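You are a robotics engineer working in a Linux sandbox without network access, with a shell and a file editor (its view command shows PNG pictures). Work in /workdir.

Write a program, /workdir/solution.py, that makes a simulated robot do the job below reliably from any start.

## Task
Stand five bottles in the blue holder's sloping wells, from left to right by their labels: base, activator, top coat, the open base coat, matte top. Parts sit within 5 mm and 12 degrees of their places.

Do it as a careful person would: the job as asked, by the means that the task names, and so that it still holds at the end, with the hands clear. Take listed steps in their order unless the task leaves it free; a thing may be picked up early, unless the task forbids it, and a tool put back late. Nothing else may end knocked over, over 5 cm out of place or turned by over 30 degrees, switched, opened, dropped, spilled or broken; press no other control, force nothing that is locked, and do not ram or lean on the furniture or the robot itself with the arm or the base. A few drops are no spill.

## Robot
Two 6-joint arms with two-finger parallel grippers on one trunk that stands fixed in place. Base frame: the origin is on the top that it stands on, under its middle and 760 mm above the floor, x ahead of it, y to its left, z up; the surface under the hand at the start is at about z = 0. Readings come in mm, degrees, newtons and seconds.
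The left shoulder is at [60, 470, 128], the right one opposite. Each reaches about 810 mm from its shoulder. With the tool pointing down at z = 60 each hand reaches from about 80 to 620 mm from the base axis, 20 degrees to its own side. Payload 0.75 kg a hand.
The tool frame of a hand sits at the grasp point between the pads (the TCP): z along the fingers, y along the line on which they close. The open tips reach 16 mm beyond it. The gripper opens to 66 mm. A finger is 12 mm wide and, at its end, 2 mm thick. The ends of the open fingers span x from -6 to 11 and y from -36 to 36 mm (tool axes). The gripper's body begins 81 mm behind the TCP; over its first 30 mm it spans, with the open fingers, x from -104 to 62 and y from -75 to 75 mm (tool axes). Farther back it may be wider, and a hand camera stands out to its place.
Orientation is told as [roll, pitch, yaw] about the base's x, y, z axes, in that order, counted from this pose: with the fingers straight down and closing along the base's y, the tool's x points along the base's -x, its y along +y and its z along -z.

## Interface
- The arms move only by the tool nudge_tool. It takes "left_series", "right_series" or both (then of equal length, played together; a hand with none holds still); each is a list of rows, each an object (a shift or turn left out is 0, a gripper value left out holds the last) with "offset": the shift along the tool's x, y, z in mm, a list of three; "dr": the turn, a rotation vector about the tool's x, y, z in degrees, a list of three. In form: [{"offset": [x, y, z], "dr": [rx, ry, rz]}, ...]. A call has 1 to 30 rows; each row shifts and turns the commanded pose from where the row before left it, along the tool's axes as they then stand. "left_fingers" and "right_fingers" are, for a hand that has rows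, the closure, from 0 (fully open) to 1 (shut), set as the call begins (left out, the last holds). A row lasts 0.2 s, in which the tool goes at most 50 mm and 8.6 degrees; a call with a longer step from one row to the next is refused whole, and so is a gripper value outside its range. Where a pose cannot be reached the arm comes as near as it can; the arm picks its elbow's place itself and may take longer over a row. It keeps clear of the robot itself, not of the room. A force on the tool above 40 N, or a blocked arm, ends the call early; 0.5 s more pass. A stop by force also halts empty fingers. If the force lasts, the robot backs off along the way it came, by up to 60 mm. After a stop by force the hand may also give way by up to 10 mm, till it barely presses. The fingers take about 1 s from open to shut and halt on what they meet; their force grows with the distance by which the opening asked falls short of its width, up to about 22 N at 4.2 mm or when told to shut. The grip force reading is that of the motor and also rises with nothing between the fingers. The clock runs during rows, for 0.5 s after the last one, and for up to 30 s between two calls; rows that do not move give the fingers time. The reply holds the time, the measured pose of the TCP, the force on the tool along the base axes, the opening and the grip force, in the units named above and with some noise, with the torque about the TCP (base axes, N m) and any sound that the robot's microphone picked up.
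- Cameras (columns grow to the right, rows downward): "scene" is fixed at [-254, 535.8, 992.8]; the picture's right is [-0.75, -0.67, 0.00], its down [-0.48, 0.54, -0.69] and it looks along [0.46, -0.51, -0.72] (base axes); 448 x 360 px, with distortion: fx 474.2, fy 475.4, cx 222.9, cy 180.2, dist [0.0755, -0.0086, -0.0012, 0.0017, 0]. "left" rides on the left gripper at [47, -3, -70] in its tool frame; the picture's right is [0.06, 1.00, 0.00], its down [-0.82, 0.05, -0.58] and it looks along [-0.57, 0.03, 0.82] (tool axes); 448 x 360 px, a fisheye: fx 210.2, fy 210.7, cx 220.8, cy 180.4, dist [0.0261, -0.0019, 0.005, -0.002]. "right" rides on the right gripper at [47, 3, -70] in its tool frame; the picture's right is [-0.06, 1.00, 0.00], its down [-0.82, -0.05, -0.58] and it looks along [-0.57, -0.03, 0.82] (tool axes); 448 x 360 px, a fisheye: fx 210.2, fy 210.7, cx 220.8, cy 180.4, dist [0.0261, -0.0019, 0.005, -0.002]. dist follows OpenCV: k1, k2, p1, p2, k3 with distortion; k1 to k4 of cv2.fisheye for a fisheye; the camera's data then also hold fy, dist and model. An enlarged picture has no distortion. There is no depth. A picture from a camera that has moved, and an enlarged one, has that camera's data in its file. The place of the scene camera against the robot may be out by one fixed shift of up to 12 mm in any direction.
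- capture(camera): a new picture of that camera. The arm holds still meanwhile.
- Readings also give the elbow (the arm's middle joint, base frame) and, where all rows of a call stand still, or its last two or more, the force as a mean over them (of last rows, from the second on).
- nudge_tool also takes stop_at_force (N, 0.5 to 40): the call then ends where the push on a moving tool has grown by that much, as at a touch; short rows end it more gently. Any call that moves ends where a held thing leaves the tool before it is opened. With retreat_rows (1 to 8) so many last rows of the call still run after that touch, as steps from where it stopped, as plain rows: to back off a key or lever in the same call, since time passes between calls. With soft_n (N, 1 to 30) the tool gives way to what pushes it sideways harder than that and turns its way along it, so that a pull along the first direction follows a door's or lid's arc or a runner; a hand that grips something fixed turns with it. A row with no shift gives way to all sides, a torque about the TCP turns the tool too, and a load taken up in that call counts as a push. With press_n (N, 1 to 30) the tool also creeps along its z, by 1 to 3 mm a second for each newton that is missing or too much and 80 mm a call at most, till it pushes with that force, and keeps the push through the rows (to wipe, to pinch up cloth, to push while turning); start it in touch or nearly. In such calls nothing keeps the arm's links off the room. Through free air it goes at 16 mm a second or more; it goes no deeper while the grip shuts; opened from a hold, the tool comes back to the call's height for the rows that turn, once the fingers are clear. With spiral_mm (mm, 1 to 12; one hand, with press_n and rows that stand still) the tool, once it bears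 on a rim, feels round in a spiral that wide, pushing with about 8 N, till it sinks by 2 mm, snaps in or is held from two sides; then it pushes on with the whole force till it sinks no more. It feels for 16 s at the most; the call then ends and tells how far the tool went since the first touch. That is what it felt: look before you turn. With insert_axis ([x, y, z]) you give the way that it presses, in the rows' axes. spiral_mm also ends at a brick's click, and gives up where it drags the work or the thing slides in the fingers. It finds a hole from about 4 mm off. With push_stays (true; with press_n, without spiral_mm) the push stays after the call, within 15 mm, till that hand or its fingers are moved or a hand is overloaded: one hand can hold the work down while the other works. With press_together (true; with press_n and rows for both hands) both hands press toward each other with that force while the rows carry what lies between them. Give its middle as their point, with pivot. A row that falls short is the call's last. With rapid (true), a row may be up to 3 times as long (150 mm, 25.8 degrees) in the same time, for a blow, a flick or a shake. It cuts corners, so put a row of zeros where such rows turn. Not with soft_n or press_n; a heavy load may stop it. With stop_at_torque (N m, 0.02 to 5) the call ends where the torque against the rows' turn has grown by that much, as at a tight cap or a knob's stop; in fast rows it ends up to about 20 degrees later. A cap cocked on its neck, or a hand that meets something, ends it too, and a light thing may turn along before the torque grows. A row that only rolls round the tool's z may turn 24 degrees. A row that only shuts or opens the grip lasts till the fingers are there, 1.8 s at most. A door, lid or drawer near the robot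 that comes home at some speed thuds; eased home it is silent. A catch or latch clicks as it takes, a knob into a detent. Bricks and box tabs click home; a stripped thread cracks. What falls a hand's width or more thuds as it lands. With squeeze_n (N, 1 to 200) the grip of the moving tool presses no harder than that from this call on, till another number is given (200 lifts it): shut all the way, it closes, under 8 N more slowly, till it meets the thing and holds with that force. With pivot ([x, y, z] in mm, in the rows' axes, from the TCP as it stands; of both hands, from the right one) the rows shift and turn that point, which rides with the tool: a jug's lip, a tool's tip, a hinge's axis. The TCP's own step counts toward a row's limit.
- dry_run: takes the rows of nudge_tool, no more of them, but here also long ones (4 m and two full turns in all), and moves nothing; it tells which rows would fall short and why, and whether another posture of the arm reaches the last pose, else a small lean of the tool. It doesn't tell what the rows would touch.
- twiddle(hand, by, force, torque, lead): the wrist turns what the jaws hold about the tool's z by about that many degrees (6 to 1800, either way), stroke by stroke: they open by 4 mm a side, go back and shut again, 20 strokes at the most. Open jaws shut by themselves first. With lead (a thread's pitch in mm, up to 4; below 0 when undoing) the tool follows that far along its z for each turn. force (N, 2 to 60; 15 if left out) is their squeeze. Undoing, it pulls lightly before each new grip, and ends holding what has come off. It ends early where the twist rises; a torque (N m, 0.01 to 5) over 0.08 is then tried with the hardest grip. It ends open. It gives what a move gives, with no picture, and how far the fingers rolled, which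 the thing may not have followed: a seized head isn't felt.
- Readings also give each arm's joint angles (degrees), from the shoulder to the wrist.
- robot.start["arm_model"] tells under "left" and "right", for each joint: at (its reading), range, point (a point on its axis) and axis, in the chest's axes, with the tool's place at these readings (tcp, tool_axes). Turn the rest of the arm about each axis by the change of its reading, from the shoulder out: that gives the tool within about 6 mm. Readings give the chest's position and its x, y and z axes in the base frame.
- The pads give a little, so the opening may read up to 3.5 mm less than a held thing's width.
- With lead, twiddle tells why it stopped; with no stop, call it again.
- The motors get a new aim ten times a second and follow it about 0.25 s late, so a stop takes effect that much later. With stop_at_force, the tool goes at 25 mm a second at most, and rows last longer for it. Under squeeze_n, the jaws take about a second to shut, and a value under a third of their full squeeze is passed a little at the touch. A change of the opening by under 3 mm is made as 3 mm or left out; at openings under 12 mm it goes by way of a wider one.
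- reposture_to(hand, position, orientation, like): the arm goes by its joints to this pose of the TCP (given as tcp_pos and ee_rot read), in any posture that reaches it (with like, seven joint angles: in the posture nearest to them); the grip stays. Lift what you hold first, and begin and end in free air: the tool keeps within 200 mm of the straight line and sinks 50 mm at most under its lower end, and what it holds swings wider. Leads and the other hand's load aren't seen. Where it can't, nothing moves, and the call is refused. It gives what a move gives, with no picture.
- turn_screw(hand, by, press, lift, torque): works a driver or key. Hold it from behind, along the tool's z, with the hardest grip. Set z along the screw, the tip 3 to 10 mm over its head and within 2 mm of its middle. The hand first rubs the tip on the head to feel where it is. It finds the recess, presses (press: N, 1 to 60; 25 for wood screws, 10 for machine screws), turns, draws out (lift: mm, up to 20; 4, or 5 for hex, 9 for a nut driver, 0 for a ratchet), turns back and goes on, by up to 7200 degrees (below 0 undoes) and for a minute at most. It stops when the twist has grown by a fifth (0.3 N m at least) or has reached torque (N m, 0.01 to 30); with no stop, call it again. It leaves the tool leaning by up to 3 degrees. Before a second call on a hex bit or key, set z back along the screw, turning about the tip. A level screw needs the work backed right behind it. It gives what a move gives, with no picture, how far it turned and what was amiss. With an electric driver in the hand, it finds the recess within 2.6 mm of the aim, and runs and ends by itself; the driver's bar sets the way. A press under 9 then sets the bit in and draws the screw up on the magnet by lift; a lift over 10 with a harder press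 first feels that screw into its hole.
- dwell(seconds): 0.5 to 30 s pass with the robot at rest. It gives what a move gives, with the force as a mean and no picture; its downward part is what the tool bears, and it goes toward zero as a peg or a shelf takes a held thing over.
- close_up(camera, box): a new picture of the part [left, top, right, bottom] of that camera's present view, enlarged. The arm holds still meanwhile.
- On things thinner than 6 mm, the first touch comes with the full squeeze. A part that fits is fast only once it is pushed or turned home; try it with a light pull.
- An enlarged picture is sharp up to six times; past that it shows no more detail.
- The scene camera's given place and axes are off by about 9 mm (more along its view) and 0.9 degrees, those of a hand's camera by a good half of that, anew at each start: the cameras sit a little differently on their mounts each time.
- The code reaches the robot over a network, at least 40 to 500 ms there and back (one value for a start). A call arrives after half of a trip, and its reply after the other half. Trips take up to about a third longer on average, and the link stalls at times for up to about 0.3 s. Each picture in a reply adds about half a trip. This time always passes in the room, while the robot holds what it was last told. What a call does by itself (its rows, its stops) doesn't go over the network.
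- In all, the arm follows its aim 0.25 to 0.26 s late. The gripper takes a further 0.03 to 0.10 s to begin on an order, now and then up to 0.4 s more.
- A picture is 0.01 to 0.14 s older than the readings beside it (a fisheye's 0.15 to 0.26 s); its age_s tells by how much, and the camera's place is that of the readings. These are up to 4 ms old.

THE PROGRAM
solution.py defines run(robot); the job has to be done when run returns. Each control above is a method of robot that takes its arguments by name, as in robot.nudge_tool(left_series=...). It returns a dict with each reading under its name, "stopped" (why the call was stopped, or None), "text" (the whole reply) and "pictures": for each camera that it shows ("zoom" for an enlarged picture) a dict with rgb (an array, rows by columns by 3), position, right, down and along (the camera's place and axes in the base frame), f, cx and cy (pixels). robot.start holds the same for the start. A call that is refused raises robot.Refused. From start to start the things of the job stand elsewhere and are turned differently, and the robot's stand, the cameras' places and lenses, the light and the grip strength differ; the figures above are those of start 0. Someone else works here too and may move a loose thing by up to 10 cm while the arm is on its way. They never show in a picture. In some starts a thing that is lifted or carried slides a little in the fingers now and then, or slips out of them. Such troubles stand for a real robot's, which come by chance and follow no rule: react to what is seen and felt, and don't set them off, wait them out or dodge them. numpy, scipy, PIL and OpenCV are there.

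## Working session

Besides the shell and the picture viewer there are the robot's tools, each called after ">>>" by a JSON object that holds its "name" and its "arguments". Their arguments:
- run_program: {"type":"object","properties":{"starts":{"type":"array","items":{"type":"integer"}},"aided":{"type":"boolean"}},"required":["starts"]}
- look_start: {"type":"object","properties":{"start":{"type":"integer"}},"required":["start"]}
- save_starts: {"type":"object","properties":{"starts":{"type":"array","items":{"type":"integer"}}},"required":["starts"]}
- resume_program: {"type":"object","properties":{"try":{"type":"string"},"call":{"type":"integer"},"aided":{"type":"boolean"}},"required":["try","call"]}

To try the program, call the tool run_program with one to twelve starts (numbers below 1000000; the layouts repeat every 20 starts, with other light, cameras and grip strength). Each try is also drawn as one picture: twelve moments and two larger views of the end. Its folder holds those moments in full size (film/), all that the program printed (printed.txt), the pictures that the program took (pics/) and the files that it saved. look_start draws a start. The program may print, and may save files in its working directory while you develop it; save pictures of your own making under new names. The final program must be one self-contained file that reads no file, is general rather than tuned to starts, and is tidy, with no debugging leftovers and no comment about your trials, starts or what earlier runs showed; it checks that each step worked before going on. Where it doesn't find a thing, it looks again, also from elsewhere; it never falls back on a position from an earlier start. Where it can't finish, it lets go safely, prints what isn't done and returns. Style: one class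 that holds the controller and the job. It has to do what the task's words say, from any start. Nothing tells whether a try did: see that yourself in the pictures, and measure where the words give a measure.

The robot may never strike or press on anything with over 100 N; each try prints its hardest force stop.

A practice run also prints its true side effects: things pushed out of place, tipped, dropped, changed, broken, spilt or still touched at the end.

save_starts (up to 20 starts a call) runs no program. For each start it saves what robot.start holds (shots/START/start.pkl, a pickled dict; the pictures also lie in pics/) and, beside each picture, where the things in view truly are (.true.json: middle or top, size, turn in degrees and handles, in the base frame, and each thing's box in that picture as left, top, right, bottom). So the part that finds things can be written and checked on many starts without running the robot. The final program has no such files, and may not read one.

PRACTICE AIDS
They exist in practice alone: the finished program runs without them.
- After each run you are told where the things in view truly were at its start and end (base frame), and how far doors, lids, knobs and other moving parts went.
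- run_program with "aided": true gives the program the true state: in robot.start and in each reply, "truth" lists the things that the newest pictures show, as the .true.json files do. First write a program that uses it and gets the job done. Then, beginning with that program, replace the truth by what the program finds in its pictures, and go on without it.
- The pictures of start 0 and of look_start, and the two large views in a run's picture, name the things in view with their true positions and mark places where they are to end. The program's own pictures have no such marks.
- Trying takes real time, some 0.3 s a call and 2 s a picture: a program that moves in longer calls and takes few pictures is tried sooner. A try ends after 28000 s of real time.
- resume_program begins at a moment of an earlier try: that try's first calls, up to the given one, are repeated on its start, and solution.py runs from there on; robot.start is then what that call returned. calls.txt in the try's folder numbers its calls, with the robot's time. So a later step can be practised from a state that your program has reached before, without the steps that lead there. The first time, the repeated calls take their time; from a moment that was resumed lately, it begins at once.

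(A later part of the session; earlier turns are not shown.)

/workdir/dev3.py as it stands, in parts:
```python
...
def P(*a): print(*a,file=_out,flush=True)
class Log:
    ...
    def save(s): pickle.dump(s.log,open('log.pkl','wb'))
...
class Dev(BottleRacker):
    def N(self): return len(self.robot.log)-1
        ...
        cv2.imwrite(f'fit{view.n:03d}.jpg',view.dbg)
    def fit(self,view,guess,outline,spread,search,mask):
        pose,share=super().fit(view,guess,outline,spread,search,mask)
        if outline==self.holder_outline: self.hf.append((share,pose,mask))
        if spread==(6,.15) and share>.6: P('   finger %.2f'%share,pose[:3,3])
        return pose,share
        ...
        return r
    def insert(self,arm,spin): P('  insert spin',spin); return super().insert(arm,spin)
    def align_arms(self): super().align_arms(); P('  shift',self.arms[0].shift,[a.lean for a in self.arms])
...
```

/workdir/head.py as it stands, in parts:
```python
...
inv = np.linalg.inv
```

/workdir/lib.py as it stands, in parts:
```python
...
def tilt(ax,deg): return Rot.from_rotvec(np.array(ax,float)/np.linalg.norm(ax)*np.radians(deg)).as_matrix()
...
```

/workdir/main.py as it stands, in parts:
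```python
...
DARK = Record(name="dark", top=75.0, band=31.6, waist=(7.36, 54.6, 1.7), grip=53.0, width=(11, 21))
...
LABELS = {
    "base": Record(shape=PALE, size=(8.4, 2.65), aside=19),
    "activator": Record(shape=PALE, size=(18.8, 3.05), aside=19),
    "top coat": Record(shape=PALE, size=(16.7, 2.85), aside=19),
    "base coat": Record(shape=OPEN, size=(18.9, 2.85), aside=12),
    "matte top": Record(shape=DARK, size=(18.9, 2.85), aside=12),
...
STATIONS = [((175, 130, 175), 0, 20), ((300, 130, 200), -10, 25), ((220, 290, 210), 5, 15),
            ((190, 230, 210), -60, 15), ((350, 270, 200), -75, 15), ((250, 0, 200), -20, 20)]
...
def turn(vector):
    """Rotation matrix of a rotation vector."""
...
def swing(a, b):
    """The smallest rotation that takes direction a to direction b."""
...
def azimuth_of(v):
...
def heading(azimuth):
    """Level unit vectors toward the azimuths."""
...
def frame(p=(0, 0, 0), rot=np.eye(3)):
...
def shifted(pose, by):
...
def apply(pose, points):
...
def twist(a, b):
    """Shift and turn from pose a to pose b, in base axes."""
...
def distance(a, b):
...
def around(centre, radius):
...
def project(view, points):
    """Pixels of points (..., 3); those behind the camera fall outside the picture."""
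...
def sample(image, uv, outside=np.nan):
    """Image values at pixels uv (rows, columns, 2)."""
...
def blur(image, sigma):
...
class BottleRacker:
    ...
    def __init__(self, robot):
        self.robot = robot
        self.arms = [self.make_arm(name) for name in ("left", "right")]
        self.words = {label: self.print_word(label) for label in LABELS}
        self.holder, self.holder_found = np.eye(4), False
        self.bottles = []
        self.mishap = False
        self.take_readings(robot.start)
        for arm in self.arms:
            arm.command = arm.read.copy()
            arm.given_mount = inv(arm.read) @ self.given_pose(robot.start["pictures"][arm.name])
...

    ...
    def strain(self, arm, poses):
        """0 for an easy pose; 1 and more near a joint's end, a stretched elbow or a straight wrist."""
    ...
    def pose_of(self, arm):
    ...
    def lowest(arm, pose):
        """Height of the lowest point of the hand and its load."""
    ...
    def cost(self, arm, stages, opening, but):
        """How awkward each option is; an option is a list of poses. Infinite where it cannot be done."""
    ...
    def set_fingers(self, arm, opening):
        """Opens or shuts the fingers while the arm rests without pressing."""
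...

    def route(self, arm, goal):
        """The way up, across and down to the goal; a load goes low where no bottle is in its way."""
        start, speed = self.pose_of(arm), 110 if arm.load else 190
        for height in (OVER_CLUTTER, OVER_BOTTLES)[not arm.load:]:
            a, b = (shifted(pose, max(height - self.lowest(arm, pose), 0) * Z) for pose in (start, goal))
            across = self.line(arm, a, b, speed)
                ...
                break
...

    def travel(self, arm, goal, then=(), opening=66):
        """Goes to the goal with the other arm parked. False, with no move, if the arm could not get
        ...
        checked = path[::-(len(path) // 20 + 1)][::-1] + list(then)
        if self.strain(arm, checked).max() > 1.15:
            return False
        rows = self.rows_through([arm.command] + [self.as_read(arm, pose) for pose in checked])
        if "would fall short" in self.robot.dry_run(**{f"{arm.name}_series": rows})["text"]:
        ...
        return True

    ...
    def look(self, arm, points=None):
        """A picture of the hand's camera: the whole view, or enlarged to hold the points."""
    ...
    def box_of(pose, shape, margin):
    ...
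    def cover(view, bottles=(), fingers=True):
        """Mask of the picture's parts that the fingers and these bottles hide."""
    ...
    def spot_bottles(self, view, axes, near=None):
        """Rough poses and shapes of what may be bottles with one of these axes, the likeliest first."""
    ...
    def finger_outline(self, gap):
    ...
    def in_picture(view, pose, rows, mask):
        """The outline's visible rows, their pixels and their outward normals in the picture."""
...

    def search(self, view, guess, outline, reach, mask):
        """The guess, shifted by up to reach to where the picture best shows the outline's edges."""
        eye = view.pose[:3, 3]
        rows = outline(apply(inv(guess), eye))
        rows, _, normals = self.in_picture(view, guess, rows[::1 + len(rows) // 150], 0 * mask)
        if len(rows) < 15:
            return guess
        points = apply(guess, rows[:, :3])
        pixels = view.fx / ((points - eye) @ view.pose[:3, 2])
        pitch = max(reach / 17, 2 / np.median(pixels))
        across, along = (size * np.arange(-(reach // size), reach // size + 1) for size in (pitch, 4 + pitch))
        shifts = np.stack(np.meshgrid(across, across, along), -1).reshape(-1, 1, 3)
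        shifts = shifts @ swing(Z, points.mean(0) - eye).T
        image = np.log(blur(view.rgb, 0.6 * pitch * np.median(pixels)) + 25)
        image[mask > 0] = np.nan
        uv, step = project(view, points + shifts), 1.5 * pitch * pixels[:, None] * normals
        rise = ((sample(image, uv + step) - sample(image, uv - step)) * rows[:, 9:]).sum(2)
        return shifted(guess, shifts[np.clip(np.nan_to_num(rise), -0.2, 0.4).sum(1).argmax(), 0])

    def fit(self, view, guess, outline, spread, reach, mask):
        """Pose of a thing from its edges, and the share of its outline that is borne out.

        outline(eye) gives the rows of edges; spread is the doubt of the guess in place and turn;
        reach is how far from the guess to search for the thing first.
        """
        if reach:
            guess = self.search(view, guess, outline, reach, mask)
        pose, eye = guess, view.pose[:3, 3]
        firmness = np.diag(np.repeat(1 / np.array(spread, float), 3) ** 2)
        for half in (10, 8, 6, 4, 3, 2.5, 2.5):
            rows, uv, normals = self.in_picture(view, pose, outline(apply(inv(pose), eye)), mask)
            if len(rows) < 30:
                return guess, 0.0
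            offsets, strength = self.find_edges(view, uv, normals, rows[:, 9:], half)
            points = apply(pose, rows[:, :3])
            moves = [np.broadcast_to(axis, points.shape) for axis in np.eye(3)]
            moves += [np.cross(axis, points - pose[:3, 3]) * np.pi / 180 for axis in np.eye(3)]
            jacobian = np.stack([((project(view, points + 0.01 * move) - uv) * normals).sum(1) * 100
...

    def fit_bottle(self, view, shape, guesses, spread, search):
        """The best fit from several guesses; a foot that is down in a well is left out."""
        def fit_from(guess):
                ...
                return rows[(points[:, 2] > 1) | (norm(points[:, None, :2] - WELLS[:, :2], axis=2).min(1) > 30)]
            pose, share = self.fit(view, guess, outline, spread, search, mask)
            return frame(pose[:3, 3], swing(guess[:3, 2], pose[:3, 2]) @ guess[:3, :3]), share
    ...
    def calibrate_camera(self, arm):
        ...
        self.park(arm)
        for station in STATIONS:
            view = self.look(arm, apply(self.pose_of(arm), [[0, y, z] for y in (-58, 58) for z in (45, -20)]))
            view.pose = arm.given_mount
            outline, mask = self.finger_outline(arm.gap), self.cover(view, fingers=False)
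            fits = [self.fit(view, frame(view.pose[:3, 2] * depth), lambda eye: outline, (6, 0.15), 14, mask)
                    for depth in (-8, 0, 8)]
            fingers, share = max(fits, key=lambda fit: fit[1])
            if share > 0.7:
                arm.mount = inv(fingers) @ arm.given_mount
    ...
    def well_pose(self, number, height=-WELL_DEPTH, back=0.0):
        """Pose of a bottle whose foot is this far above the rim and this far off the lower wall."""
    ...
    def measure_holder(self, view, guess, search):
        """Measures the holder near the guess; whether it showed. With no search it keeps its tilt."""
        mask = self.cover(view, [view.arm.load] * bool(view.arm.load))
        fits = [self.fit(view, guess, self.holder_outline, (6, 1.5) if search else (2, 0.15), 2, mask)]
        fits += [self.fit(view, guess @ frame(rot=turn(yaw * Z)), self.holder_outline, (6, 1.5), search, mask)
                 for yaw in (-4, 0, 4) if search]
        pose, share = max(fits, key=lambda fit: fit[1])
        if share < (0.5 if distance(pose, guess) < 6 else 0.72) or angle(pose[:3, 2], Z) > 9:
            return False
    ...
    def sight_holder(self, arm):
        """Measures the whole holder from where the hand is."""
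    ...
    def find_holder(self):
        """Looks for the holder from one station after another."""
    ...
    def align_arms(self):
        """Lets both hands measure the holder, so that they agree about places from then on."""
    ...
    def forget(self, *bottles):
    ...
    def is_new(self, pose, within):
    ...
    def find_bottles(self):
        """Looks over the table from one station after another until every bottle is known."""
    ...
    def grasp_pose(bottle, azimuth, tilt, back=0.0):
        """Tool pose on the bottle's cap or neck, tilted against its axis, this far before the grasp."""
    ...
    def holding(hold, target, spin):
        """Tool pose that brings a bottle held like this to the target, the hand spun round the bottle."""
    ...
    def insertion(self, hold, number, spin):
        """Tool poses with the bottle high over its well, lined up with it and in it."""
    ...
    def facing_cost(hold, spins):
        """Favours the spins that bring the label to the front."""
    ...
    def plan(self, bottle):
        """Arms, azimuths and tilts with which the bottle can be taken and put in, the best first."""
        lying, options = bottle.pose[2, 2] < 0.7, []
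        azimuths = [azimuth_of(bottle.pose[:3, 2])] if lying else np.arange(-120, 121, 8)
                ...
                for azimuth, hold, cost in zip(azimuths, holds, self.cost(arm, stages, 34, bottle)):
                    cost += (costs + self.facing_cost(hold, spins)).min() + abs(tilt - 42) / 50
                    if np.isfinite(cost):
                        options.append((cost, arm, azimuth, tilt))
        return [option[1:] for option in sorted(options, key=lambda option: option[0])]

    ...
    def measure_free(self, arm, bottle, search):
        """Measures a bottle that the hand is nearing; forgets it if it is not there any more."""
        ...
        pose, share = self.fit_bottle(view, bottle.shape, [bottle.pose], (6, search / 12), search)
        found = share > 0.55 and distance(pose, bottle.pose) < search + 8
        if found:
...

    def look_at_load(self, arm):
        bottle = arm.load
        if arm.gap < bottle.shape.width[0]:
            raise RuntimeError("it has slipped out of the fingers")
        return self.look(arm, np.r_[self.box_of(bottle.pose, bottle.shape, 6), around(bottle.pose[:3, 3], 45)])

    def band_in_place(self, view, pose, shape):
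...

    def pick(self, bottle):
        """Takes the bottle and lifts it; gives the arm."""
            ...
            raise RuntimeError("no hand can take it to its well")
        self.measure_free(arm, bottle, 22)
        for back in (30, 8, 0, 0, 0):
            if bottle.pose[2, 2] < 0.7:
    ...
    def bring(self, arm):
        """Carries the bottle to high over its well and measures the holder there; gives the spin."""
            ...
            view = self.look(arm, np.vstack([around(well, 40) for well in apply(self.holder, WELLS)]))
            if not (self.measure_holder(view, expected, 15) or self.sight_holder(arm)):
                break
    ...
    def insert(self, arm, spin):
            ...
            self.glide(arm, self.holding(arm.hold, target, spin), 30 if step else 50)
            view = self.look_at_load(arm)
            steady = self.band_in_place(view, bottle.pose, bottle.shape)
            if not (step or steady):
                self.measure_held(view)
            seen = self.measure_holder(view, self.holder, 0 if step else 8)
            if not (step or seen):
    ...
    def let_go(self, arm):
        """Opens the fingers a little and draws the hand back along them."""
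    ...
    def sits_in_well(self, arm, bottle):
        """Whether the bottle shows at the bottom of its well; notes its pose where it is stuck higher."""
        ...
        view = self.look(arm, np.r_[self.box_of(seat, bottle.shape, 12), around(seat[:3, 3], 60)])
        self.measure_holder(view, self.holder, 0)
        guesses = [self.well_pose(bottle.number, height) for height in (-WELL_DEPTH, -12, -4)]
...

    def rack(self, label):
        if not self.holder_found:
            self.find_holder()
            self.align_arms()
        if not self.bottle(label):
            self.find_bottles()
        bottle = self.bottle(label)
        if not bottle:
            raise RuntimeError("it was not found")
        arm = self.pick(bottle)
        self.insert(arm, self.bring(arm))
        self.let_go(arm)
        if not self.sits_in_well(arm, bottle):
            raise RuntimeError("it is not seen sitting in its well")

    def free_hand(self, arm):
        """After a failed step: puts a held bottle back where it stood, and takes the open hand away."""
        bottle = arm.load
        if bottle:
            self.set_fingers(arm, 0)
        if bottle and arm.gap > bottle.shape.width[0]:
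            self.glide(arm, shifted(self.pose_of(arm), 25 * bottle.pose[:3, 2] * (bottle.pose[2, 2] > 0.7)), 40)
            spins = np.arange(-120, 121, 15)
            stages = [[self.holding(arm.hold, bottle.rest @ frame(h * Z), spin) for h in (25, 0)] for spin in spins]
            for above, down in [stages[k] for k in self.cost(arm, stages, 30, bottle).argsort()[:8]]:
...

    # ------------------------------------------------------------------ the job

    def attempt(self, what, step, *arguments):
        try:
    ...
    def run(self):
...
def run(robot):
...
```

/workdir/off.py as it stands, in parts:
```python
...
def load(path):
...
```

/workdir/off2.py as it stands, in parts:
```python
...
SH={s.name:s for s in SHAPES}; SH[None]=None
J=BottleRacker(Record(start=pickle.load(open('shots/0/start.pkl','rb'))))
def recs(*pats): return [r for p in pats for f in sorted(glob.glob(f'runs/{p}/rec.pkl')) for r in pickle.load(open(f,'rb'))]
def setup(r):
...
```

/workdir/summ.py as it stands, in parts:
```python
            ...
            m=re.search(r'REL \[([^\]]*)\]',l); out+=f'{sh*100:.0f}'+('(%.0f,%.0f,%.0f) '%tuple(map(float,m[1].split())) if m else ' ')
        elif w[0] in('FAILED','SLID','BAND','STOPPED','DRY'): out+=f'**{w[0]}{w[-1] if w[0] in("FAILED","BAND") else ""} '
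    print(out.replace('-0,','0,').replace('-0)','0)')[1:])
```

```bash
cd /workdir && python3 - <<'E'
s=open('main.py').read()
def rep(a,b,n=1):
    global s
    assert s.count(a)==n,(s.count(a),a)
    s=s.replace(a,b)
rep("for yaw in (-4, 0, 4) if search]","for yaw in 4 * np.arange(-(search // 10), search // 10 + 1) if search]")
rep("if not (self.measure_holder(view, expected, 15) or self.sight_holder(arm)):","if not (self.measure_holder(view, expected, 25) or self.sight_holder(arm)):")
# crop
rep('''    def look_at_load(self, arm):
        bottle = arm.load
        if arm.gap < bottle.shape.width[0]:
            raise RuntimeError("it has slipped out of the fingers")
        return self.look(arm, np.r_[self.box_of(bottle.pose, bottle.shape, 6), around(bottle.pose[:3, 3], 45)])
''','''    def look_at_load(self, arm, well=None):
        """A picture of the held bottle, with room below its foot or with the well at this pose."""
        bottle = arm.load
        if arm.gap < bottle.shape.width[0]:
            raise RuntimeError("it has slipped out of the fingers")
        below = around((bottle.pose if well is None else well)[:3, 3], 45)
        return self.look(arm, np.r_[self.box_of(bottle.pose, bottle.shape, 6), below])
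''')
rep('''            view = self.look_at_load(arm)
            steady =''','''            view = self.look_at_load(arm, self.well_pose(bottle.number, min(height, 0)))
            steady =''')
# route
rep('''    def route(self, arm, goal):
''','''    def raised(self, arm, pose, height):
        """The pose lifted till hand and load clear the height, and drawn in where the arm is too short."""
        rise = max(height - self.lowest(arm, pose), 0)
        inward = heading(azimuth_of(arm.pivots[0] - pose[:3, 3]))
        options = [shifted(pose, rise * (Z + slant * inward)) for slant in (0, 0.3, 0.6, 1)]
        return options[np.maximum(self.strain(arm, options), 0.95).argmin()]

    def route(self, arm, goal):
''')
rep("a, b = (shifted(pose, max(height - self.lowest(arm, pose), 0) * Z) for pose in (start, goal))","a, b = self.raised(arm, start, height), self.raised(arm, goal, height)")
rep('''        if self.strain(arm, checked).max() > 1.15:
            return False
''','''        strain = self.strain(arm, [self.pose_of(arm)] + checked)
        if strain.max() > max(1.15, strain[0] + 0.1):
            return False
''')
# measure_free
rep("found = share > 0.55 and distance(pose, bottle.pose) < search + 8","found = share > (0.55 if distance(pose, bottle.pose) < search else 0.7)")
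rep("self.measure_free(arm, bottle, 22)","self.measure_free(arm, bottle, 30)")
open('main.py','w').write(s)
E
cat > t22.py <<'E'
exec(open('off2.py').read())
R=[r for r in recs('015*') if r.by=='measure_free']
rng=np.random.default_rng(0); bad=0;n=0; T=0
for r in R:
    f=r.fits[0]; v=setup(r)
    d=norm(r.pose[:3,3]-f.pose[:3,3]); search=30 if d>140 else 9 if d>95 else 4
    t=time.time(); p,s=J.fit_bottle(v,SH[f.shape],[f.guess],(6,search/12),search); T+=time.time()-t; n+=1
    if distance(p,f.pose)>1.5 or s<f.share-.05 or s<.72: print(r.run[-3:],r.n,f.shape,search,'old %.2f new %.2f'%(f.share,s),twist(f.pose,p).round(1),'moved %.0f'%distance(f.guess,f.pose))
print(n,T/n)
R=[r for r in recs('015*') if r.by=='measure_new' and r.fits]
for r in R:
    v=setup(r); f=max(r.fits,key=lambda f:f.share)
    if f.n>1: continue
    p,s=J.fit_bottle(v,SH[f.shape],[f.guess],(8,4),14)
    if distance(p,f.pose)>1.5 or s<f.share-.05 or s<.72: print('new',r.run[-3:],r.n,f.shape,'old %.2f new %.2f'%(f.share,s),twist(f.pose,p).round(1),'moved %.0f'%distance(f.guess,f.pose))
print(len(R))
for r in recs('01[345]*'):
    if r.by!='calibrate_camera': continue
    v=setup(r); v.pose=inv(v.tool)@r.pose; v.arm.mount=v.pose
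    outline, mask = J.finger_outline(v.arm.gap), J.cover(v, fingers=False)
    F=[J.fit(v, frame(v.pose[:3, 2] * depth), lambda eye: outline, (6, 0.15), 14, mask) for depth in (-8,0,8)]
    print(r.run[-3:],' '.join('%.2f'%f[1] for f in F),max(F,key=lambda f:f[1])[0][:3,3].round(1),end=' | ')
E
python3 t22.py
```

```text
402 57 pale 30 old 0.96 new 0.46 [ 21.3   3.1 -17.8  -1.5   0.3   0. ] moved 1
402 59 pale 30 old 0.95 new 0.47 [16.   7.4 -7.6  3.4 -4.6  0. ] moved 1
402 134 dark 30 old 0.26 new 0.26 [-31.1   5.1 -15.3   1.9   2.    0. ] moved 13
402 185 pale 9 old 0.88 new 0.68 [ 1.1 -0.8 -2.1  0.5  1.4  0. ] moved 2
402 270 pale 9 old 0.96 new 0.87 [ 0.   0.1 -0.2 -0.1  0.1  0. ] moved 0
405 49 pale 30 old 0.84 new 0.41 [ 15.7   5.1 -12.5  -0.6  -1.6   0. ] moved 3
405 51 pale 30 old 0.87 new 0.52 [ 9.7  2.8 -4.8  0.5 -3.6 -0. ] moved 2
405 120 pale 9 old 0.99 new 0.86 [ 0.3  0.3 -0.7 -0.2  0.4  0. ] moved 1
406 55 pale 9 old 0.90 new 0.81 [ 0.2  0.2 -0.5 -0.3  0.1 -0. ] moved 0
406 85 pale 30 old 0.93 new 0.93 [-1.1 -0.2  1.5  0.2 -1.2  0. ] moved 2
406 126 pale 30 old 0.86 new 0.53 [ 3.1 -2.  -7.5  2.2  1.3  0. ] moved 1
406 191 open 30 old 0.96 new 0.45 [ 17.2   1.5 -11.8  -2.1  -0.   -0. ] moved 2
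406 222 dark 30 old 0.99 new 0.56 [-0.1 -0.   2.8 -0.5  0.9  0. ] moved 0
408 87 pale 30 old 0.84 new 0.92 [ 1.1  0.3 -1.5 -0.2  0.8 -0. ] moved 3
408 89 pale 9 old 0.93 new 0.92 [ 0.9  0.2 -1.4 -0.3  1.2 -0. ] moved 1
409 49 pale 30 old 0.85 new 0.43 [15.9  9.9 -9.5  5.4 -7.9 -0.1] moved 3
409 149 open 30 old 0.93 new 0.64 [ 0.2 -0.1  2.5 -0.6  0.9  0. ] moved 2
411 53 pale 30 old 0.91 new 0.38 [ 13.9  11.7 -15.3   0.9   1.    0. ] moved 6
411 55 pale 30 old 0.89 new 0.52 [12.7  6.3 -3.6  4.2 -9.1  0. ] moved 3
411 118 pale 9 old 0.96 new 0.89 [ 0.6  0.3 -0.9 -0.3  0.7  0. ] moved 1
411 149 open 30 old 0.96 new 0.57 [-0.3 -0.1  2.3 -0.4  1.7  0. ] moved 2
412 51 pale 30 old 0.92 new 0.54 [ 7.3  3.5 -8.   0.4 -1.8 -0. ] moved 1
412 118 pale 9 old 0.96 new 0.88 [ 0.4  0.2 -0.7 -0.3  0.5 -0. ] moved 1
412 120 pale 9 old 0.98 new 0.87 [ 0.4  0.2 -0.7 -0.3  0.5 -0. ] moved 0
412 147 open 30 old 0.96 new 0.45 [ 15.8   1.3 -12.1  -1.9   0.7   0. ] moved 2
413 87 pale 9 old 0.91 new 0.80 [ 0.5  0.1 -0.8 -0.1  0.7 -0. ] moved 1
413 149 open 30 old 0.94 new 0.69 [ 5.1 -0.1 -2.5 -0.1 -1.3  0. ] moved 1
414 57 pale 9 old 0.98 new 0.79 [ 0.2  0.3 -0.6 -0.3  0.3 -0. ] moved 0
414 59 pale 9 old 0.92 new 0.80 [ 0.4  0.5 -1.3 -0.8  0.6 -0. ] moved 0
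415 95 pale 30 old 0.90 new 0.65 [ 1.7  0.2 -2.3  0.1  1.7  0. ] moved 2
415 245 open 30 old 0.93 new 0.39 [ 16.1  -0.1 -11.8  -2.6   1.3   0. ] moved 2
415 317 dark 30 old 0.99 new 0.57 [ 0.2  0.1  5.1 -0.   0.1  0. ] moved 1
252 0.10194154485823616
61
301 1.00 1.00 0.79 [ 8.3  1.7 -5.9] | 301 1.00 1.00 1.00 [ 0.5 -2.   2.7] | 307 0.94 0.94 0.94 [ 2.2 -1.4 -0.8] | 307 1.00 1.00 1.00 [-0.2 -6.4 -0.6] | 310 0.99 0.99 0.99 [ 2.4 -2.7  0.9] | 310 1.00 1.00 0.73 [ 9.4 -6.5 -5.9] | 304 0.98 0.98 0.98 [ 5.  -2.3  2.9] | 304 0.96 0.96 0.96 [ 4.   3.1 -2.4] | 327 0.95 0.95 0.95 [ 0.9 -1.6 -2.5] | 327 0.93 0.93 0.93 [ 7.  -2.1 -3. ] | 330 0.99 0.99 0.99 [ 0.8 -2.5  1.3] | 330 0.96 0.96 0.96 [ 3.6 -2.2 -4.8] | 402 0.95 0.95 0.95 [-1.1 -3.8  4.4] | 402 0.98 0.68 0.56 [13.5  1.4 -8.3] | 405 0.98 0.98 0.98 [-1.6 -2.4 -4.4] | 405 0.98 0.98 0.98 [ 5.  -3.4 -2.1] | 406 0.92 0.92 0.92 [11.4  0.1  1.7] | 406 0.99 0.99 0.99 [ 8.6  1.7 -1.8] | 408 0.95 0.95 0.95 [7.4 9.4 4.4] | 408 1.00 1.00 1.00 [0.8 0.1 2.3] | 409 0.99 0.99 0.99 [ 4.6  0.6 -0.8] | 409 1.00 1.00 1.00 [-2.6  3.7  2. ] | 411 0.98 0.98 0.98 [ 3.4  4.3 -0.2] | 411 1.00 1.00 1.00 [0.6 3.3 4.8] | 412 1.00 1.00 1.00 [ 4.1 -0.   4.5] | 412 1.00 1.00 1.00 [9.6 4.7 0.8] | 413 0.96 0.98 0.98 [7.3 0.7 1.9] | 413 0.98 0.98 0.98 [-4.4  1.9  7.3] | 414 1.00 1.00 0.67 [ 6.5 -3.9 -5. ] | 414 1.00 1.00 1.00 [-4.   0.3 -4.8] | 415 1.00 1.00 1.00 [ 4.6 -0.8 -5.7] | 415 1.00 1.00 1.00 [ 8.4  1.7 -1.1] | 
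```

```bash
cd /workdir && python3 - <<'E'
s=open('main.py').read()
def rep(a,b,n=1):
    global s
    assert s.count(a)==n,(s.count(a),a)
    s=s.replace(a,b)
a=s.index("    def search(self, view"); b=s.index("        firmness = np.diag")
s=s[:a]+'''    def search(self, view, guess, outline, reach, mask):
        """Shifts of the guess, by up to reach, to where the picture best shows the outline's edges:
        one at the guess's own distance, and one at each of the three likeliest others."""
        eye = view.pose[:3, 3]
        rows = outline(apply(inv(guess), eye))
        rows, _, normals = self.in_picture(view, guess, rows[::1 + len(rows) // 150], 0 * mask)
        if not reach or len(rows) < 15:
            return [guess]
        points = apply(guess, rows[:, :3])
        pixels = view.fx / ((points - eye) @ view.pose[:3, 2])
        pitch = max(reach / 22, 2 / np.median(pixels))
        image = np.log(blur(view.rgb, 0.6 * pitch * np.median(pixels)) + 25)
        image[mask > 0] = np.nan
        across, depths = (size * np.arange(-(reach // size), reach // size + 1) for size in (pitch, 4 + pitch))
        found, step = [], 1.5 * pitch * pixels[:, None] * normals
        for depth in depths:
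            shifts = np.stack(np.meshgrid(across, across, [depth]), -1).reshape(-1, 1, 3)
            shifts = shifts @ swing(Z, points.mean(0) - eye).T
            uv = project(view, points + shifts)
            rise = ((sample(image, uv + step) - sample(image, uv - step)) * rows[:, 9:]).sum(2)
            score = np.clip(np.nan_to_num(rise), -0.2, 0.4).sum(1)
            found.append((score.max() if depth else np.inf, shifted(guess, shifts[score.argmax(), 0])))
        return [pose for _, pose in sorted(found, key=lambda entry: -entry[0])[:4]]

    def fit(self, view, guesses, outline, spread, reach, mask):
        """Pose of a thing from its edges, and the share of its outline that is borne out.

        outline(eye) gives the rows of edges; spread is the doubt of a guess in place and turn;
        reach is how far from the guesses to search for the thing first.
        """
        return max((self.refine(view, start, outline, spread, mask) for guess in guesses
                    for start in self.search(view, guess, outline, reach, mask)), key=lambda fit: fit[1])

    def refine(self, view, guess, outline, spread, mask):
        """Draws the outline onto the edges next to it; gives the pose and the share that is borne out."""
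        pose, eye = guess, view.pose[:3, 3]
'''+s[b:]
rep("pose, share = self.fit(view, guess, outline, spread, search, mask)","pose, share = self.fit(view, [guess], outline, spread, search, mask)")
rep('''            fits = [self.fit(view, frame(view.pose[:3, 2] * depth), lambda eye: outline, (6, 0.15), 14, mask)
                    for depth in (-8, 0, 8)]
            fingers, share = max(fits, key=lambda fit: fit[1])
''','''            fingers, share = self.fit(view, [np.eye(4)], lambda eye: outline, (6, 0.15), 20, mask)
''')
a=s.index("        fits = [self.fit(view, guess, self.holder_outline"); b=s.index("        if share < (0.5 if")
s=s[:a]+'''        yaws = 4 * np.arange(-(search // 10), search // 10 + 1)
        guesses = [guess @ frame(rot=turn(yaw * Z)) for yaw in yaws]
        pose, share = self.fit(view, guesses, self.holder_outline, (6, 1.5) if search > 2 else (2, 0.15), search, mask)
'''+s[b:]
rep("With no search it keeps its tilt.","With a small search it keeps its tilt.")
rep("seen = self.measure_holder(view, self.holder, 0 if step else 8)","seen = self.measure_holder(view, self.holder, 2 if step else 8)")
rep("self.measure_holder(view, self.holder, 0)","self.measure_holder(view, self.holder, 2)")
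open('main.py','w').write(s)
E
cat > t22.py <<'E'
exec(open('off2.py').read())
A=recs('015*')
rng=np.random.default_rng(0); bad=0;n=0; T=0; k=0
for r in A:
    if r.by!='measure_free': k=0; continue
    f=r.fits[0]; v=setup(r); search=[30,9,4,4,4,4,4][k]; k+=1
    t=time.time(); p,s=J.fit_bottle(v,SH[f.shape],[f.guess],(6,search/12),search); T+=time.time()-t; n+=1
    if distance(p,f.pose)>1.5 or s<f.share-.05 or s<.72: print(r.run[-3:],r.n,f.shape,search,'old %.2f new %.2f'%(f.share,s),twist(f.pose,p).round(1),'moved %.0f'%distance(f.guess,f.pose))
print(n,T/n)
R=[r for r in A if r.by=='measure_new' and r.fits]
for r in R:
    v=setup(r); f=max(r.fits,key=lambda f:f.share)
    if f.n>1: continue
    p,s=J.fit_bottle(v,SH[f.shape],[f.guess],(8,4),14)
    if distance(p,f.pose)>1.5 or s<f.share-.05 or s<.72: print('new',r.run[-3:],r.n,f.shape,'old %.2f new %.2f'%(f.share,s),twist(f.pose,p).round(1),'moved %.0f'%distance(f.guess,f.pose))
print(len(R))
for r in recs('01[345]*'):
    if r.by!='calibrate_camera': continue
    v=setup(r); v.pose=inv(v.tool)@r.pose; v.arm.mount=v.pose
    outline, mask = J.finger_outline(v.arm.gap), J.cover(v, fingers=False)
    f=J.fit(v, [np.eye(4)], lambda eye: outline, (6, 0.15), 20, mask)
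    print(r.run[-3:],'%.2f'%f[1],f[0][:3,3].round(1),end=' | ')
print()
J.level=lambda v,p:p
old=J.fit; 
def fit(*a): 
    r=old(*a); J.last=r; return r
J.fit=fit
for by,S in (('bring',25),('look_at_load',2),('sits_in_well',2)):
  o=[]; t=time.time()
  for r in A:
    if r.by!=by or by=='look_at_load' and r.by2!='insert': continue
    v=setup(r); ok=J.measure_holder(v,r.holder,S); o.append(J.last[1])
  print(by,len(o),np.percentile(o,[0,2,5,10,25,50,90]),(time.time()-t)/len(o))
E
python3 t22.py
```

```text
402 134 dark 30 old 0.26 new 0.28 [-30.4   3.9 -15.3   1.8   1.6   0. ] moved 13
406 85 pale 9 old 0.93 new 0.93 [-1.1 -0.2  1.5  0.2 -1.1  0. ] moved 2
408 87 pale 9 old 0.84 new 0.92 [ 1.1  0.3 -1.6 -0.2  0.9 -0. ] moved 3
415 95 pale 9 old 0.90 new 0.95 [ 0.9  0.1 -1.2 -0.   0.9 -0. ] moved 2
252 0.10752132203843859
61
301 1.00 [ 8.3  1.7 -5.9] | 301 1.00 [ 0.5 -2.   2.7] | 307 0.94 [ 2.2 -1.4 -0.8] | 307 1.00 [-0.2 -6.4 -0.6] | 310 0.99 [ 2.4 -2.7  0.9] | 310 1.00 [ 9.4 -6.5 -5.9] | 304 0.98 [ 5.  -2.3  2.9] | 304 0.96 [ 4.   3.1 -2.4] | 327 0.95 [ 0.9 -1.6 -2.5] | 327 0.93 [ 7.  -2.1 -3. ] | 330 0.99 [ 0.8 -2.5  1.3] | 330 0.96 [ 3.6 -2.2 -4.8] | 402 0.95 [-1.1 -3.8  4.4] | 402 0.98 [13.5  1.4 -8.3] | 405 0.98 [-1.6 -2.4 -4.4] | 405 0.98 [ 5.  -3.4 -2.1] | 406 0.92 [11.4  0.1  1.7] | 406 0.99 [ 8.6  1.7 -1.8] | 408 0.95 [7.4 9.4 4.4] | 408 1.00 [0.8 0.1 2.3] | 409 0.99 [ 4.6  0.6 -0.8] | 409 1.00 [-2.6  3.7  2. ] | 411 0.98 [ 3.4  4.3 -0.2] | 411 1.00 [0.6 3.3 4.8] | 412 1.00 [ 4.1 -0.   4.5] | 412 1.00 [9.6 4.7 0.8] | 413 0.99 [7.3 0.7 1.9] | 413 0.98 [-4.4  1.9  7.3] | 414 1.00 [ 6.5 -3.9 -5. ] | 414 1.00 [-4.   0.3 -4.8] | 415 1.00 [ 4.6 -0.8 -5.7] | 415 1.00 [ 8.4  1.7 -1.1] | 
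bring 59 [0.83 0.85 0.88 0.88 0.92 0.94 0.99] 0.8131071147272142
look_at_load 305 [0.   0.52 0.65 0.72 0.78 0.82 0.89] 0.020971111391411452
sits_in_well 49 [0.63 0.65 0.65 0.67 0.72 0.75 0.8 ] 0.020019239308882733
```

```bash
cd /workdir && python3 - <<'E'
s=open('main.py').read()
def rep(a,b,n=1):
    global s
    assert s.count(a)==n,(s.count(a),a)
    s=s.replace(a,b)
rep('''        self.mishap = False
        self.take_readings''','''        self.mishap = False  # whether a bottle may have fallen over
        self.grasps = []  # label, arm and azimuth of every grasp that was tried
        self.take_readings''')
rep('''                    cost += (costs + self.facing_cost(hold, spins)).min() + abs(tilt - 42) / 50
''','''                    cost += (costs + self.facing_cost(hold, spins)).min() + abs(tilt - 42) / 50
                    cost += sum(0.5 + (abs(azimuth - earlier) < 25) for label, used, earlier in self.grasps
                                if label == bottle.label and used is arm)
''')
rep('''        """Arms, azimuths and tilts with which the bottle can be taken and put in, the best first."""''',
'''        """Arms, azimuths and tilts with which the bottle can be taken and put in, the best first.
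        A grasp that was tried before counts as worse."""''')
a=s.index("    def pick(self, bottle):"); b=s.index("        for back in (30, 8, 0, 0, 0):")
s=s[:a]+'''    def note_strangers(self, arm, bottle):
        """Notes what stands near the bottle, where nothing is known, as a thing to avoid; whether any does."""
        spots = [spot for spot in self.spot_bottles(self.look(arm), [Z])
                 if spot.score > 0.85 and distance(spot.pose, bottle.pose) < 170 and self.is_new(spot.pose, 45)]
        self.bottles += [Record(pose=spot.pose, shape=None, label=None, seated=False) for spot in spots]
        return bool(spots)

    def approach(self, bottle):
        """Brings a hand before the bottle, with a free way to it; gives arm, azimuth and tilt."""
        for _ in range(3):
            for arm, azimuth, tilt in self.plan(bottle)[:12]:
                if self.travel(arm, self.grasp_pose(bottle, azimuth, tilt, 85),
                               [self.grasp_pose(bottle, azimuth, tilt)], opening=34):
                    break
            else:
                break
            self.measure_free(arm, bottle, 30)
            if not self.note_strangers(arm, bottle):
                self.grasps.append((bottle.label, arm, azimuth))
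                return arm, azimuth, tilt
        raise RuntimeError("no hand can take it to its well")

    def pick(self, bottle):
        """Takes the bottle and lifts it; gives the arm."""
        arm, azimuth, tilt = self.approach(bottle)
'''+s[b:]
rep('''        for station in STATIONS:
            if all(map(self.bottle, LABELS)):
                return
            spots =''','''        self.forget(*[bottle for bottle in self.bottles if not bottle.label])
        for station in STATIONS:
            spots =''')
a=s.index("    def rack(self, label):"); b=s.index("    # ------------------------------------------------------------------ the job")
s=s[:a]+'''    def back_out(self, arm, spin):
        """Draws the bottle out of its well and up."""
        high, over, _ = self.insertion(arm.hold, arm.load.number, spin)
        for pose in (over, high):
            self.glide(arm, pose, 40)

    def put_back(self, arm):
        """Stands the held bottle where it was taken from."""
        bottle, spins = arm.load, np.arange(-120, 121, 15)
        stages = [[self.holding(arm.hold, bottle.rest @ frame(h * Z), spin) for h in (25, 0)] for spin in spins]
        for above, down in [stages[k] for k in self.cost(arm, stages, 30, bottle).argsort()[:8]]:
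            if self.travel(arm, above, [down]):
                self.glide(arm, down, 25)
                return
        raise RuntimeError(f"the {arm.name} hand finds no way to put {bottle.label} down")

    def free_hand(self, arm):
        """After a failed step: puts a held bottle back, and takes the open hand away."""
        bottle = arm.load
        if bottle:
            self.set_fingers(arm, 0)
            lost = arm.gap < bottle.shape.width[0]
            if not lost:
                self.put_back(arm)
            self.let_go(arm)
            if lost:
                self.sits_in_well(arm, bottle)
        elif self.lowest(arm, self.pose_of(arm)) < DARK.top + 10:
            self.let_go(arm)

'''+s[b:]
rep('''    def attempt(self, what, step, *arguments):''','''    def rack(self, label):
        """Puts the bottle with this label into its well."""
        if any(arm.load for arm in self.arms):
            raise RuntimeError("a hand still holds a bottle")
        if not self.holder_found:
            self.find_holder()
            self.align_arms()
        if not self.bottle(label):
            self.find_bottles()
        bottle = self.bottle(label)
        if not bottle:
            raise RuntimeError("it was not found")
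        arm = self.pick(bottle)
        spin = self.bring(arm)
        try:
            self.insert(arm, spin)
        except RuntimeError:
            self.attempt("backing out", self.back_out, arm, spin)
            raise
        self.let_go(arm)
        if not self.sits_in_well(arm, bottle):
            raise RuntimeError("it is not seen sitting in its well")

    def attempt(self, what, step, *arguments):''')
open('main.py','w').write(s)
d=open('dev3.py').read()
d=d.replace("def fit(self,view,guess,outline,spread,search,mask):\n        pose,share=super().fit(view,guess,outline,spread,search,mask)","def fit(self,view,guess,outline,spread,search,mask):\n        pose,share=super().fit(view,guess,outline,spread,search,mask)")
d=d.replace("    def insert(self,arm,spin)","    def note_strangers(self,arm,b):\n        r=super().note_strangers(arm,b)\n        if r: P('  STRANGER',self.N()); print('  stranger',self.N(),self.bottles[-1].pose[:3,3])\n        return r\n    def insert(self,arm,spin)")
open('dev3.py','w').write(d)
E
sed -i "s/'STOPPED','DRY')/'STOPPED','DRY','STRANGER','TROUBLE')/" summ.py
cat > trouble.py <<'E'

# ---- simulated troubles
class Trouble(Dev):
    done=set()
    def once(s,k):
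        if k in s.done: return False
        s.done.add(k); P('  TROUBLE',k,s.N()); print('trouble',k,s.N()); return True
    def pick(s,b):
        if b.label=='base' and s.once('bottle record off'): b.pose=shifted(b.pose,[55,-50,0])
        if b.label=='top coat' and s.once('holder record off'):
            m=frame(s.holder[:3,3]+[-30,70,0],turn(12*Z))@frame(-s.holder[:3,3]); s.holder=m@s.holder
            for o in s.bottles:
                if o.seated: o.pose=m@o.pose
        if b.label=='activator' and s.once('others unknown'):
            for o in s.bottles:
                if o.label in('base coat','matte top'): o.pose=shifted(o.pose,[0,-80,0])
        return super().pick(b)
    def glide(s,arm,goal,speed):
        if arm.load and arm.load.label=='base coat' and speed==60 and s.once('low drop'):
            super().glide(arm,shifted(s.pose_of(arm),8*Z),60); s.set_fingers(arm,30); super().glide(arm,goal,speed); s.set_fingers(arm,0); return
        super().glide(arm,goal,speed)
    def insert(s,arm,spin):
        if arm.load.label=='activator' and s.once('insert fails'):
            s.glide(arm,s.holding(arm.hold,s.well_pose(arm.load.number,20,2),spin),40); raise RuntimeError('pretend')
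        super().insert(arm,spin)
        if arm.load.label=='matte top' and s.once('lost in well'):
            s.set_fingers(arm,30); s.glide(arm,shifted(s.pose_of(arm),40*arm.load.pose[:3,2]),40); s.set_fingers(arm,0); raise RuntimeError('pretend lost')
def run(robot):
    robot=Log(robot)
    try: Trouble(robot).run()
    finally: robot.save()
E
cat main.py dev3.py trouble.py > solution.py; cp solution.py sol16.py; python3 -c "import solution; print(solution.run)"; python3 t9.py 2>&1 | tail -22 | cut -c1-200
```

```text
<function run at 0x7f707cf6dbc0>
 0 l   40 t36 s-16 f  11 0.0/0.0 c 13/46 | r   16 t48 s 32 f  -4 0.1/0.0 c 15/14 | r   40 t42 s  8 f   3 0.1/0.3 c 46/14 | r    8 t42 s 24 f  13 0.1/0.0 c 73/10 | r   24 t42 s-16 f   6 0.0/0.0 c120/16
 1 l   40 t42 s -8 f   1 0.0/0.0 c 18/48 | r    8 t48 s 32 f   2 0.0/0.1 c 43/14 | r   40 t42 s  8 f  -4 0.0/0.3 c 42/14 | r    8 t42 s 24 f  17 0.1/0.0 c 88/10 | r   24 t42 s -8 f   1 0.0/0.0 c116/16
 2 l   16 t42 s -8 f   6 0.0/0.0 c 17/44 | r    8 t48 s 32 f  -3 0.0/0.0 c 42/14 | r   40 t42 s  8 f   1 0.1/0.3 c 31/14 | r    8 t42 s 24 f   9 0.0/0.0 c105/10 | r   16 t42 s  0 f   2 0.0/0.0 c121/16
 3 l   24 t42 s -8 f   2 0.0/0.0 c 15/34 | r   16 t48 s 24 f   9 0.1/0.3 c 41/12 | r   32 t42 s  8 f  -4 0.0/0.3 c 27/14 | r    8 t42 s 24 f  24 0.1/0.0 c117/10 | r   24 t42 s  0 f   4 0.0/0.0 c114/16
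 4 l   32 t42 s  0 f   5 0.0/0.0 c 20/44 | r   16 t42 s 24 f   2 0.0/0.0 c 45/12 | r   24 t42 s  8 f   5 0.0/0.0 c 22/14 | r    0 t42 s 24 f  21 0.0/0.0 c 63/10 | r   16 t42 s  0 f   4 0.0/0.0 c127/16
 5 l   24 t42 s -8 f   2 0.0/0.0 c 17/40 | r   16 t48 s 24 f   0 0.2/0.3 c 19/12 | r   40 t42 s  8 f  -0 0.1/0.3 c 59/14 | r    8 t42 s 24 f  15 0.1/0.0 c 75/10 | r   24 t42 s-16 f   3 0.0/0.0 c132/16
 6 l   48 t42 s -8 f   3 0.2/0.0 c 15/37 | r   16 t48 s 24 f  19 0.2/0.3 c 40/12 | r   40 t42 s  8 f  16 0.1/0.3 c 52/14 | r    8 t42 s 24 f  17 0.1/0.0 c 78/10 | r   24 t42 s -8 f   4 0.0/0.0 c129/16
 7 l   16 t42 s -8 f  21 0.0/0.0 c 13/39 | l   16 t42 s 24 f   4 0.0/0.0 c 57/12 | l   40 t42 s  8 f  -3 0.0/0.0 c 38/14 | l    8 t42 s 16 f   1 0.0/0.6 c100/ 8 | l    0 t42 s -8 f  -3 0.0/0.0 c136/16
 8 l    0 t42 s-16 f  50 0.0/0.0 c 18/38 | r   24 t42 s 24 f   0 0.2/0.0 c 42/12 | r   32 t42 s  8 f  14 0.1/0.0 c 34/14 | r    8 t42 s 24 f   9 0.2/0.0 c111/10 | r   16 t42 s  0 f  -1 0.0/0.0 c122/16
 9 l   32 t42 s-16 f   0 0.0/0.0 c 15/34 | r   16 t48 s 24 f   1 0.1/0.3 c 35/12 | r   40 t42 s  8 f  -0 0.1/0.3 c 43/14 | r    8 t42 s 24 f  11 0.1/0.0 c101/10 | r   16 t42 s  0 f   4 0.0/0.0 c126/16
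10 r   24 t42 s  8 f  20 0.0/0.0 c 32/54 | r   16 t42 s 24 f  -3 0.1/0.0 c 35/12 | r   24 t42 s  8 f  16 0.0/0.0 c 22/14 | r    0 t42 s 24 f  15 0.1/0.2 c 55/10 | r   16 t42 s  0 f  -1 0.0/0.0 c122/16
11 l   32 t42 s-16 f  24 0.0/0.0 c 14/36 | r   16 t42 s 24 f   1 0.0/0.0 c 31/12 | r   32 t42 s  8 f   6 0.2/0.0 c 36/14 | r    8 t42 s 24 f   7 0.1/0.0 c 82/10 | r   24 t42 s-16 f   2 0.0/0.0 c124/16
12 l   -8 t42 s-16 f  34 0.0/0.0 c 15/41 | r   16 t48 s 24 f  22 0.1/0.3 c 45/12 | r   32 t42 s  8 f  -5 0.0/0.3 c 19/14 | r    8 t42 s 24 f  15 0.1/0.0 c107/10 | r   24 t42 s  0 f  -3 0.0/0.0 c114/16
13 r   24 t42 s  8 f  22 0.0/0.0 c 17/53 | r   16 t42 s 24 f   8 0.0/0.0 c 19/12 | r   24 t42 s  8 f   9 0.0/0.0 c 42/14 | r   -8 t42 s 24 f  32 0.0/0.1 c 51/10 | r   16 t42 s -8 f   4 0.0/0.0 c137/16
14 l   48 t42 s-16 f  14 0.1/0.0 c 12/32 | r   16 t48 s 24 f  15 0.1/0.3 c 30/12 | r   32 t42 s  8 f  10 0.0/0.3 c 29/14 | r    8 t42 s 24 f  13 0.1/0.0 c 85/10 | r   32 t42 s-16 f   4 0.2/0.0 c117/16
15 l   24 t42 s -8 f  -1 0.0/0.0 c 15/48 | r    8 t48 s 32 f   3 0.0/0.0 c 35/14 | r   40 t42 s  8 f  25 0.1/0.3 c 41/14 | r    8 t42 s 24 f  17 0.1/0.0 c 81/10 | r   24 t42 s-16 f  14 0.0/0.0 c129/16
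16 l   32 t42 s  0 f   1 0.0/0.0 c 34/50 | r   -8 t48 s 24 f   3 0.0/0.3 c 28/12 | r   32 t42 s  8 f  -2 0.0/0.3 c 24/14 | r    8 t42 s 24 f  31 0.1/0.0 c101/10 | r   24 t42 s-16 f   4 0.0/0.0 c112/16
17 l   24 t36 s -8 f  -0 0.0/0.0 c 15/47 | r    8 t48 s 24 f  18 0.0/0.3 c 54/12 | r   40 t42 s  8 f  -0 0.1/0.3 c 42/14 | r    8 t42 s 24 f  17 0.1/0.0 c 97/10 | r   24 t42 s  0 f   1 0.0/0.0 c117/16
18 l   40 t30 s -8 f   6 0.0/0.0 c 13/55 | r    0 t48 s 32 f   1 0.0/0.0 c 53/14 | r   40 t42 s  8 f  -0 0.1/0.3 c 31/14 | r    8 t42 s 24 f  13 0.1/0.0 c106/10 | r   16 t42 s  0 f   1 0.0/0.0 c118/16
19 l   16 t42 s-24 f   0 0.0/0.0 c 17/56 | r   16 t42 s 24 f  -0 0.1/0.0 c 27/12 | r   24 t42 s  8 f  24 0.0/0.0 c 35/14 | r    0 t42 s 24 f  21 0.2/0.1 c 55/10 | r   24 t42 s -8 f  -0 0.1/0.0 c129/16
3.146000385284424
```

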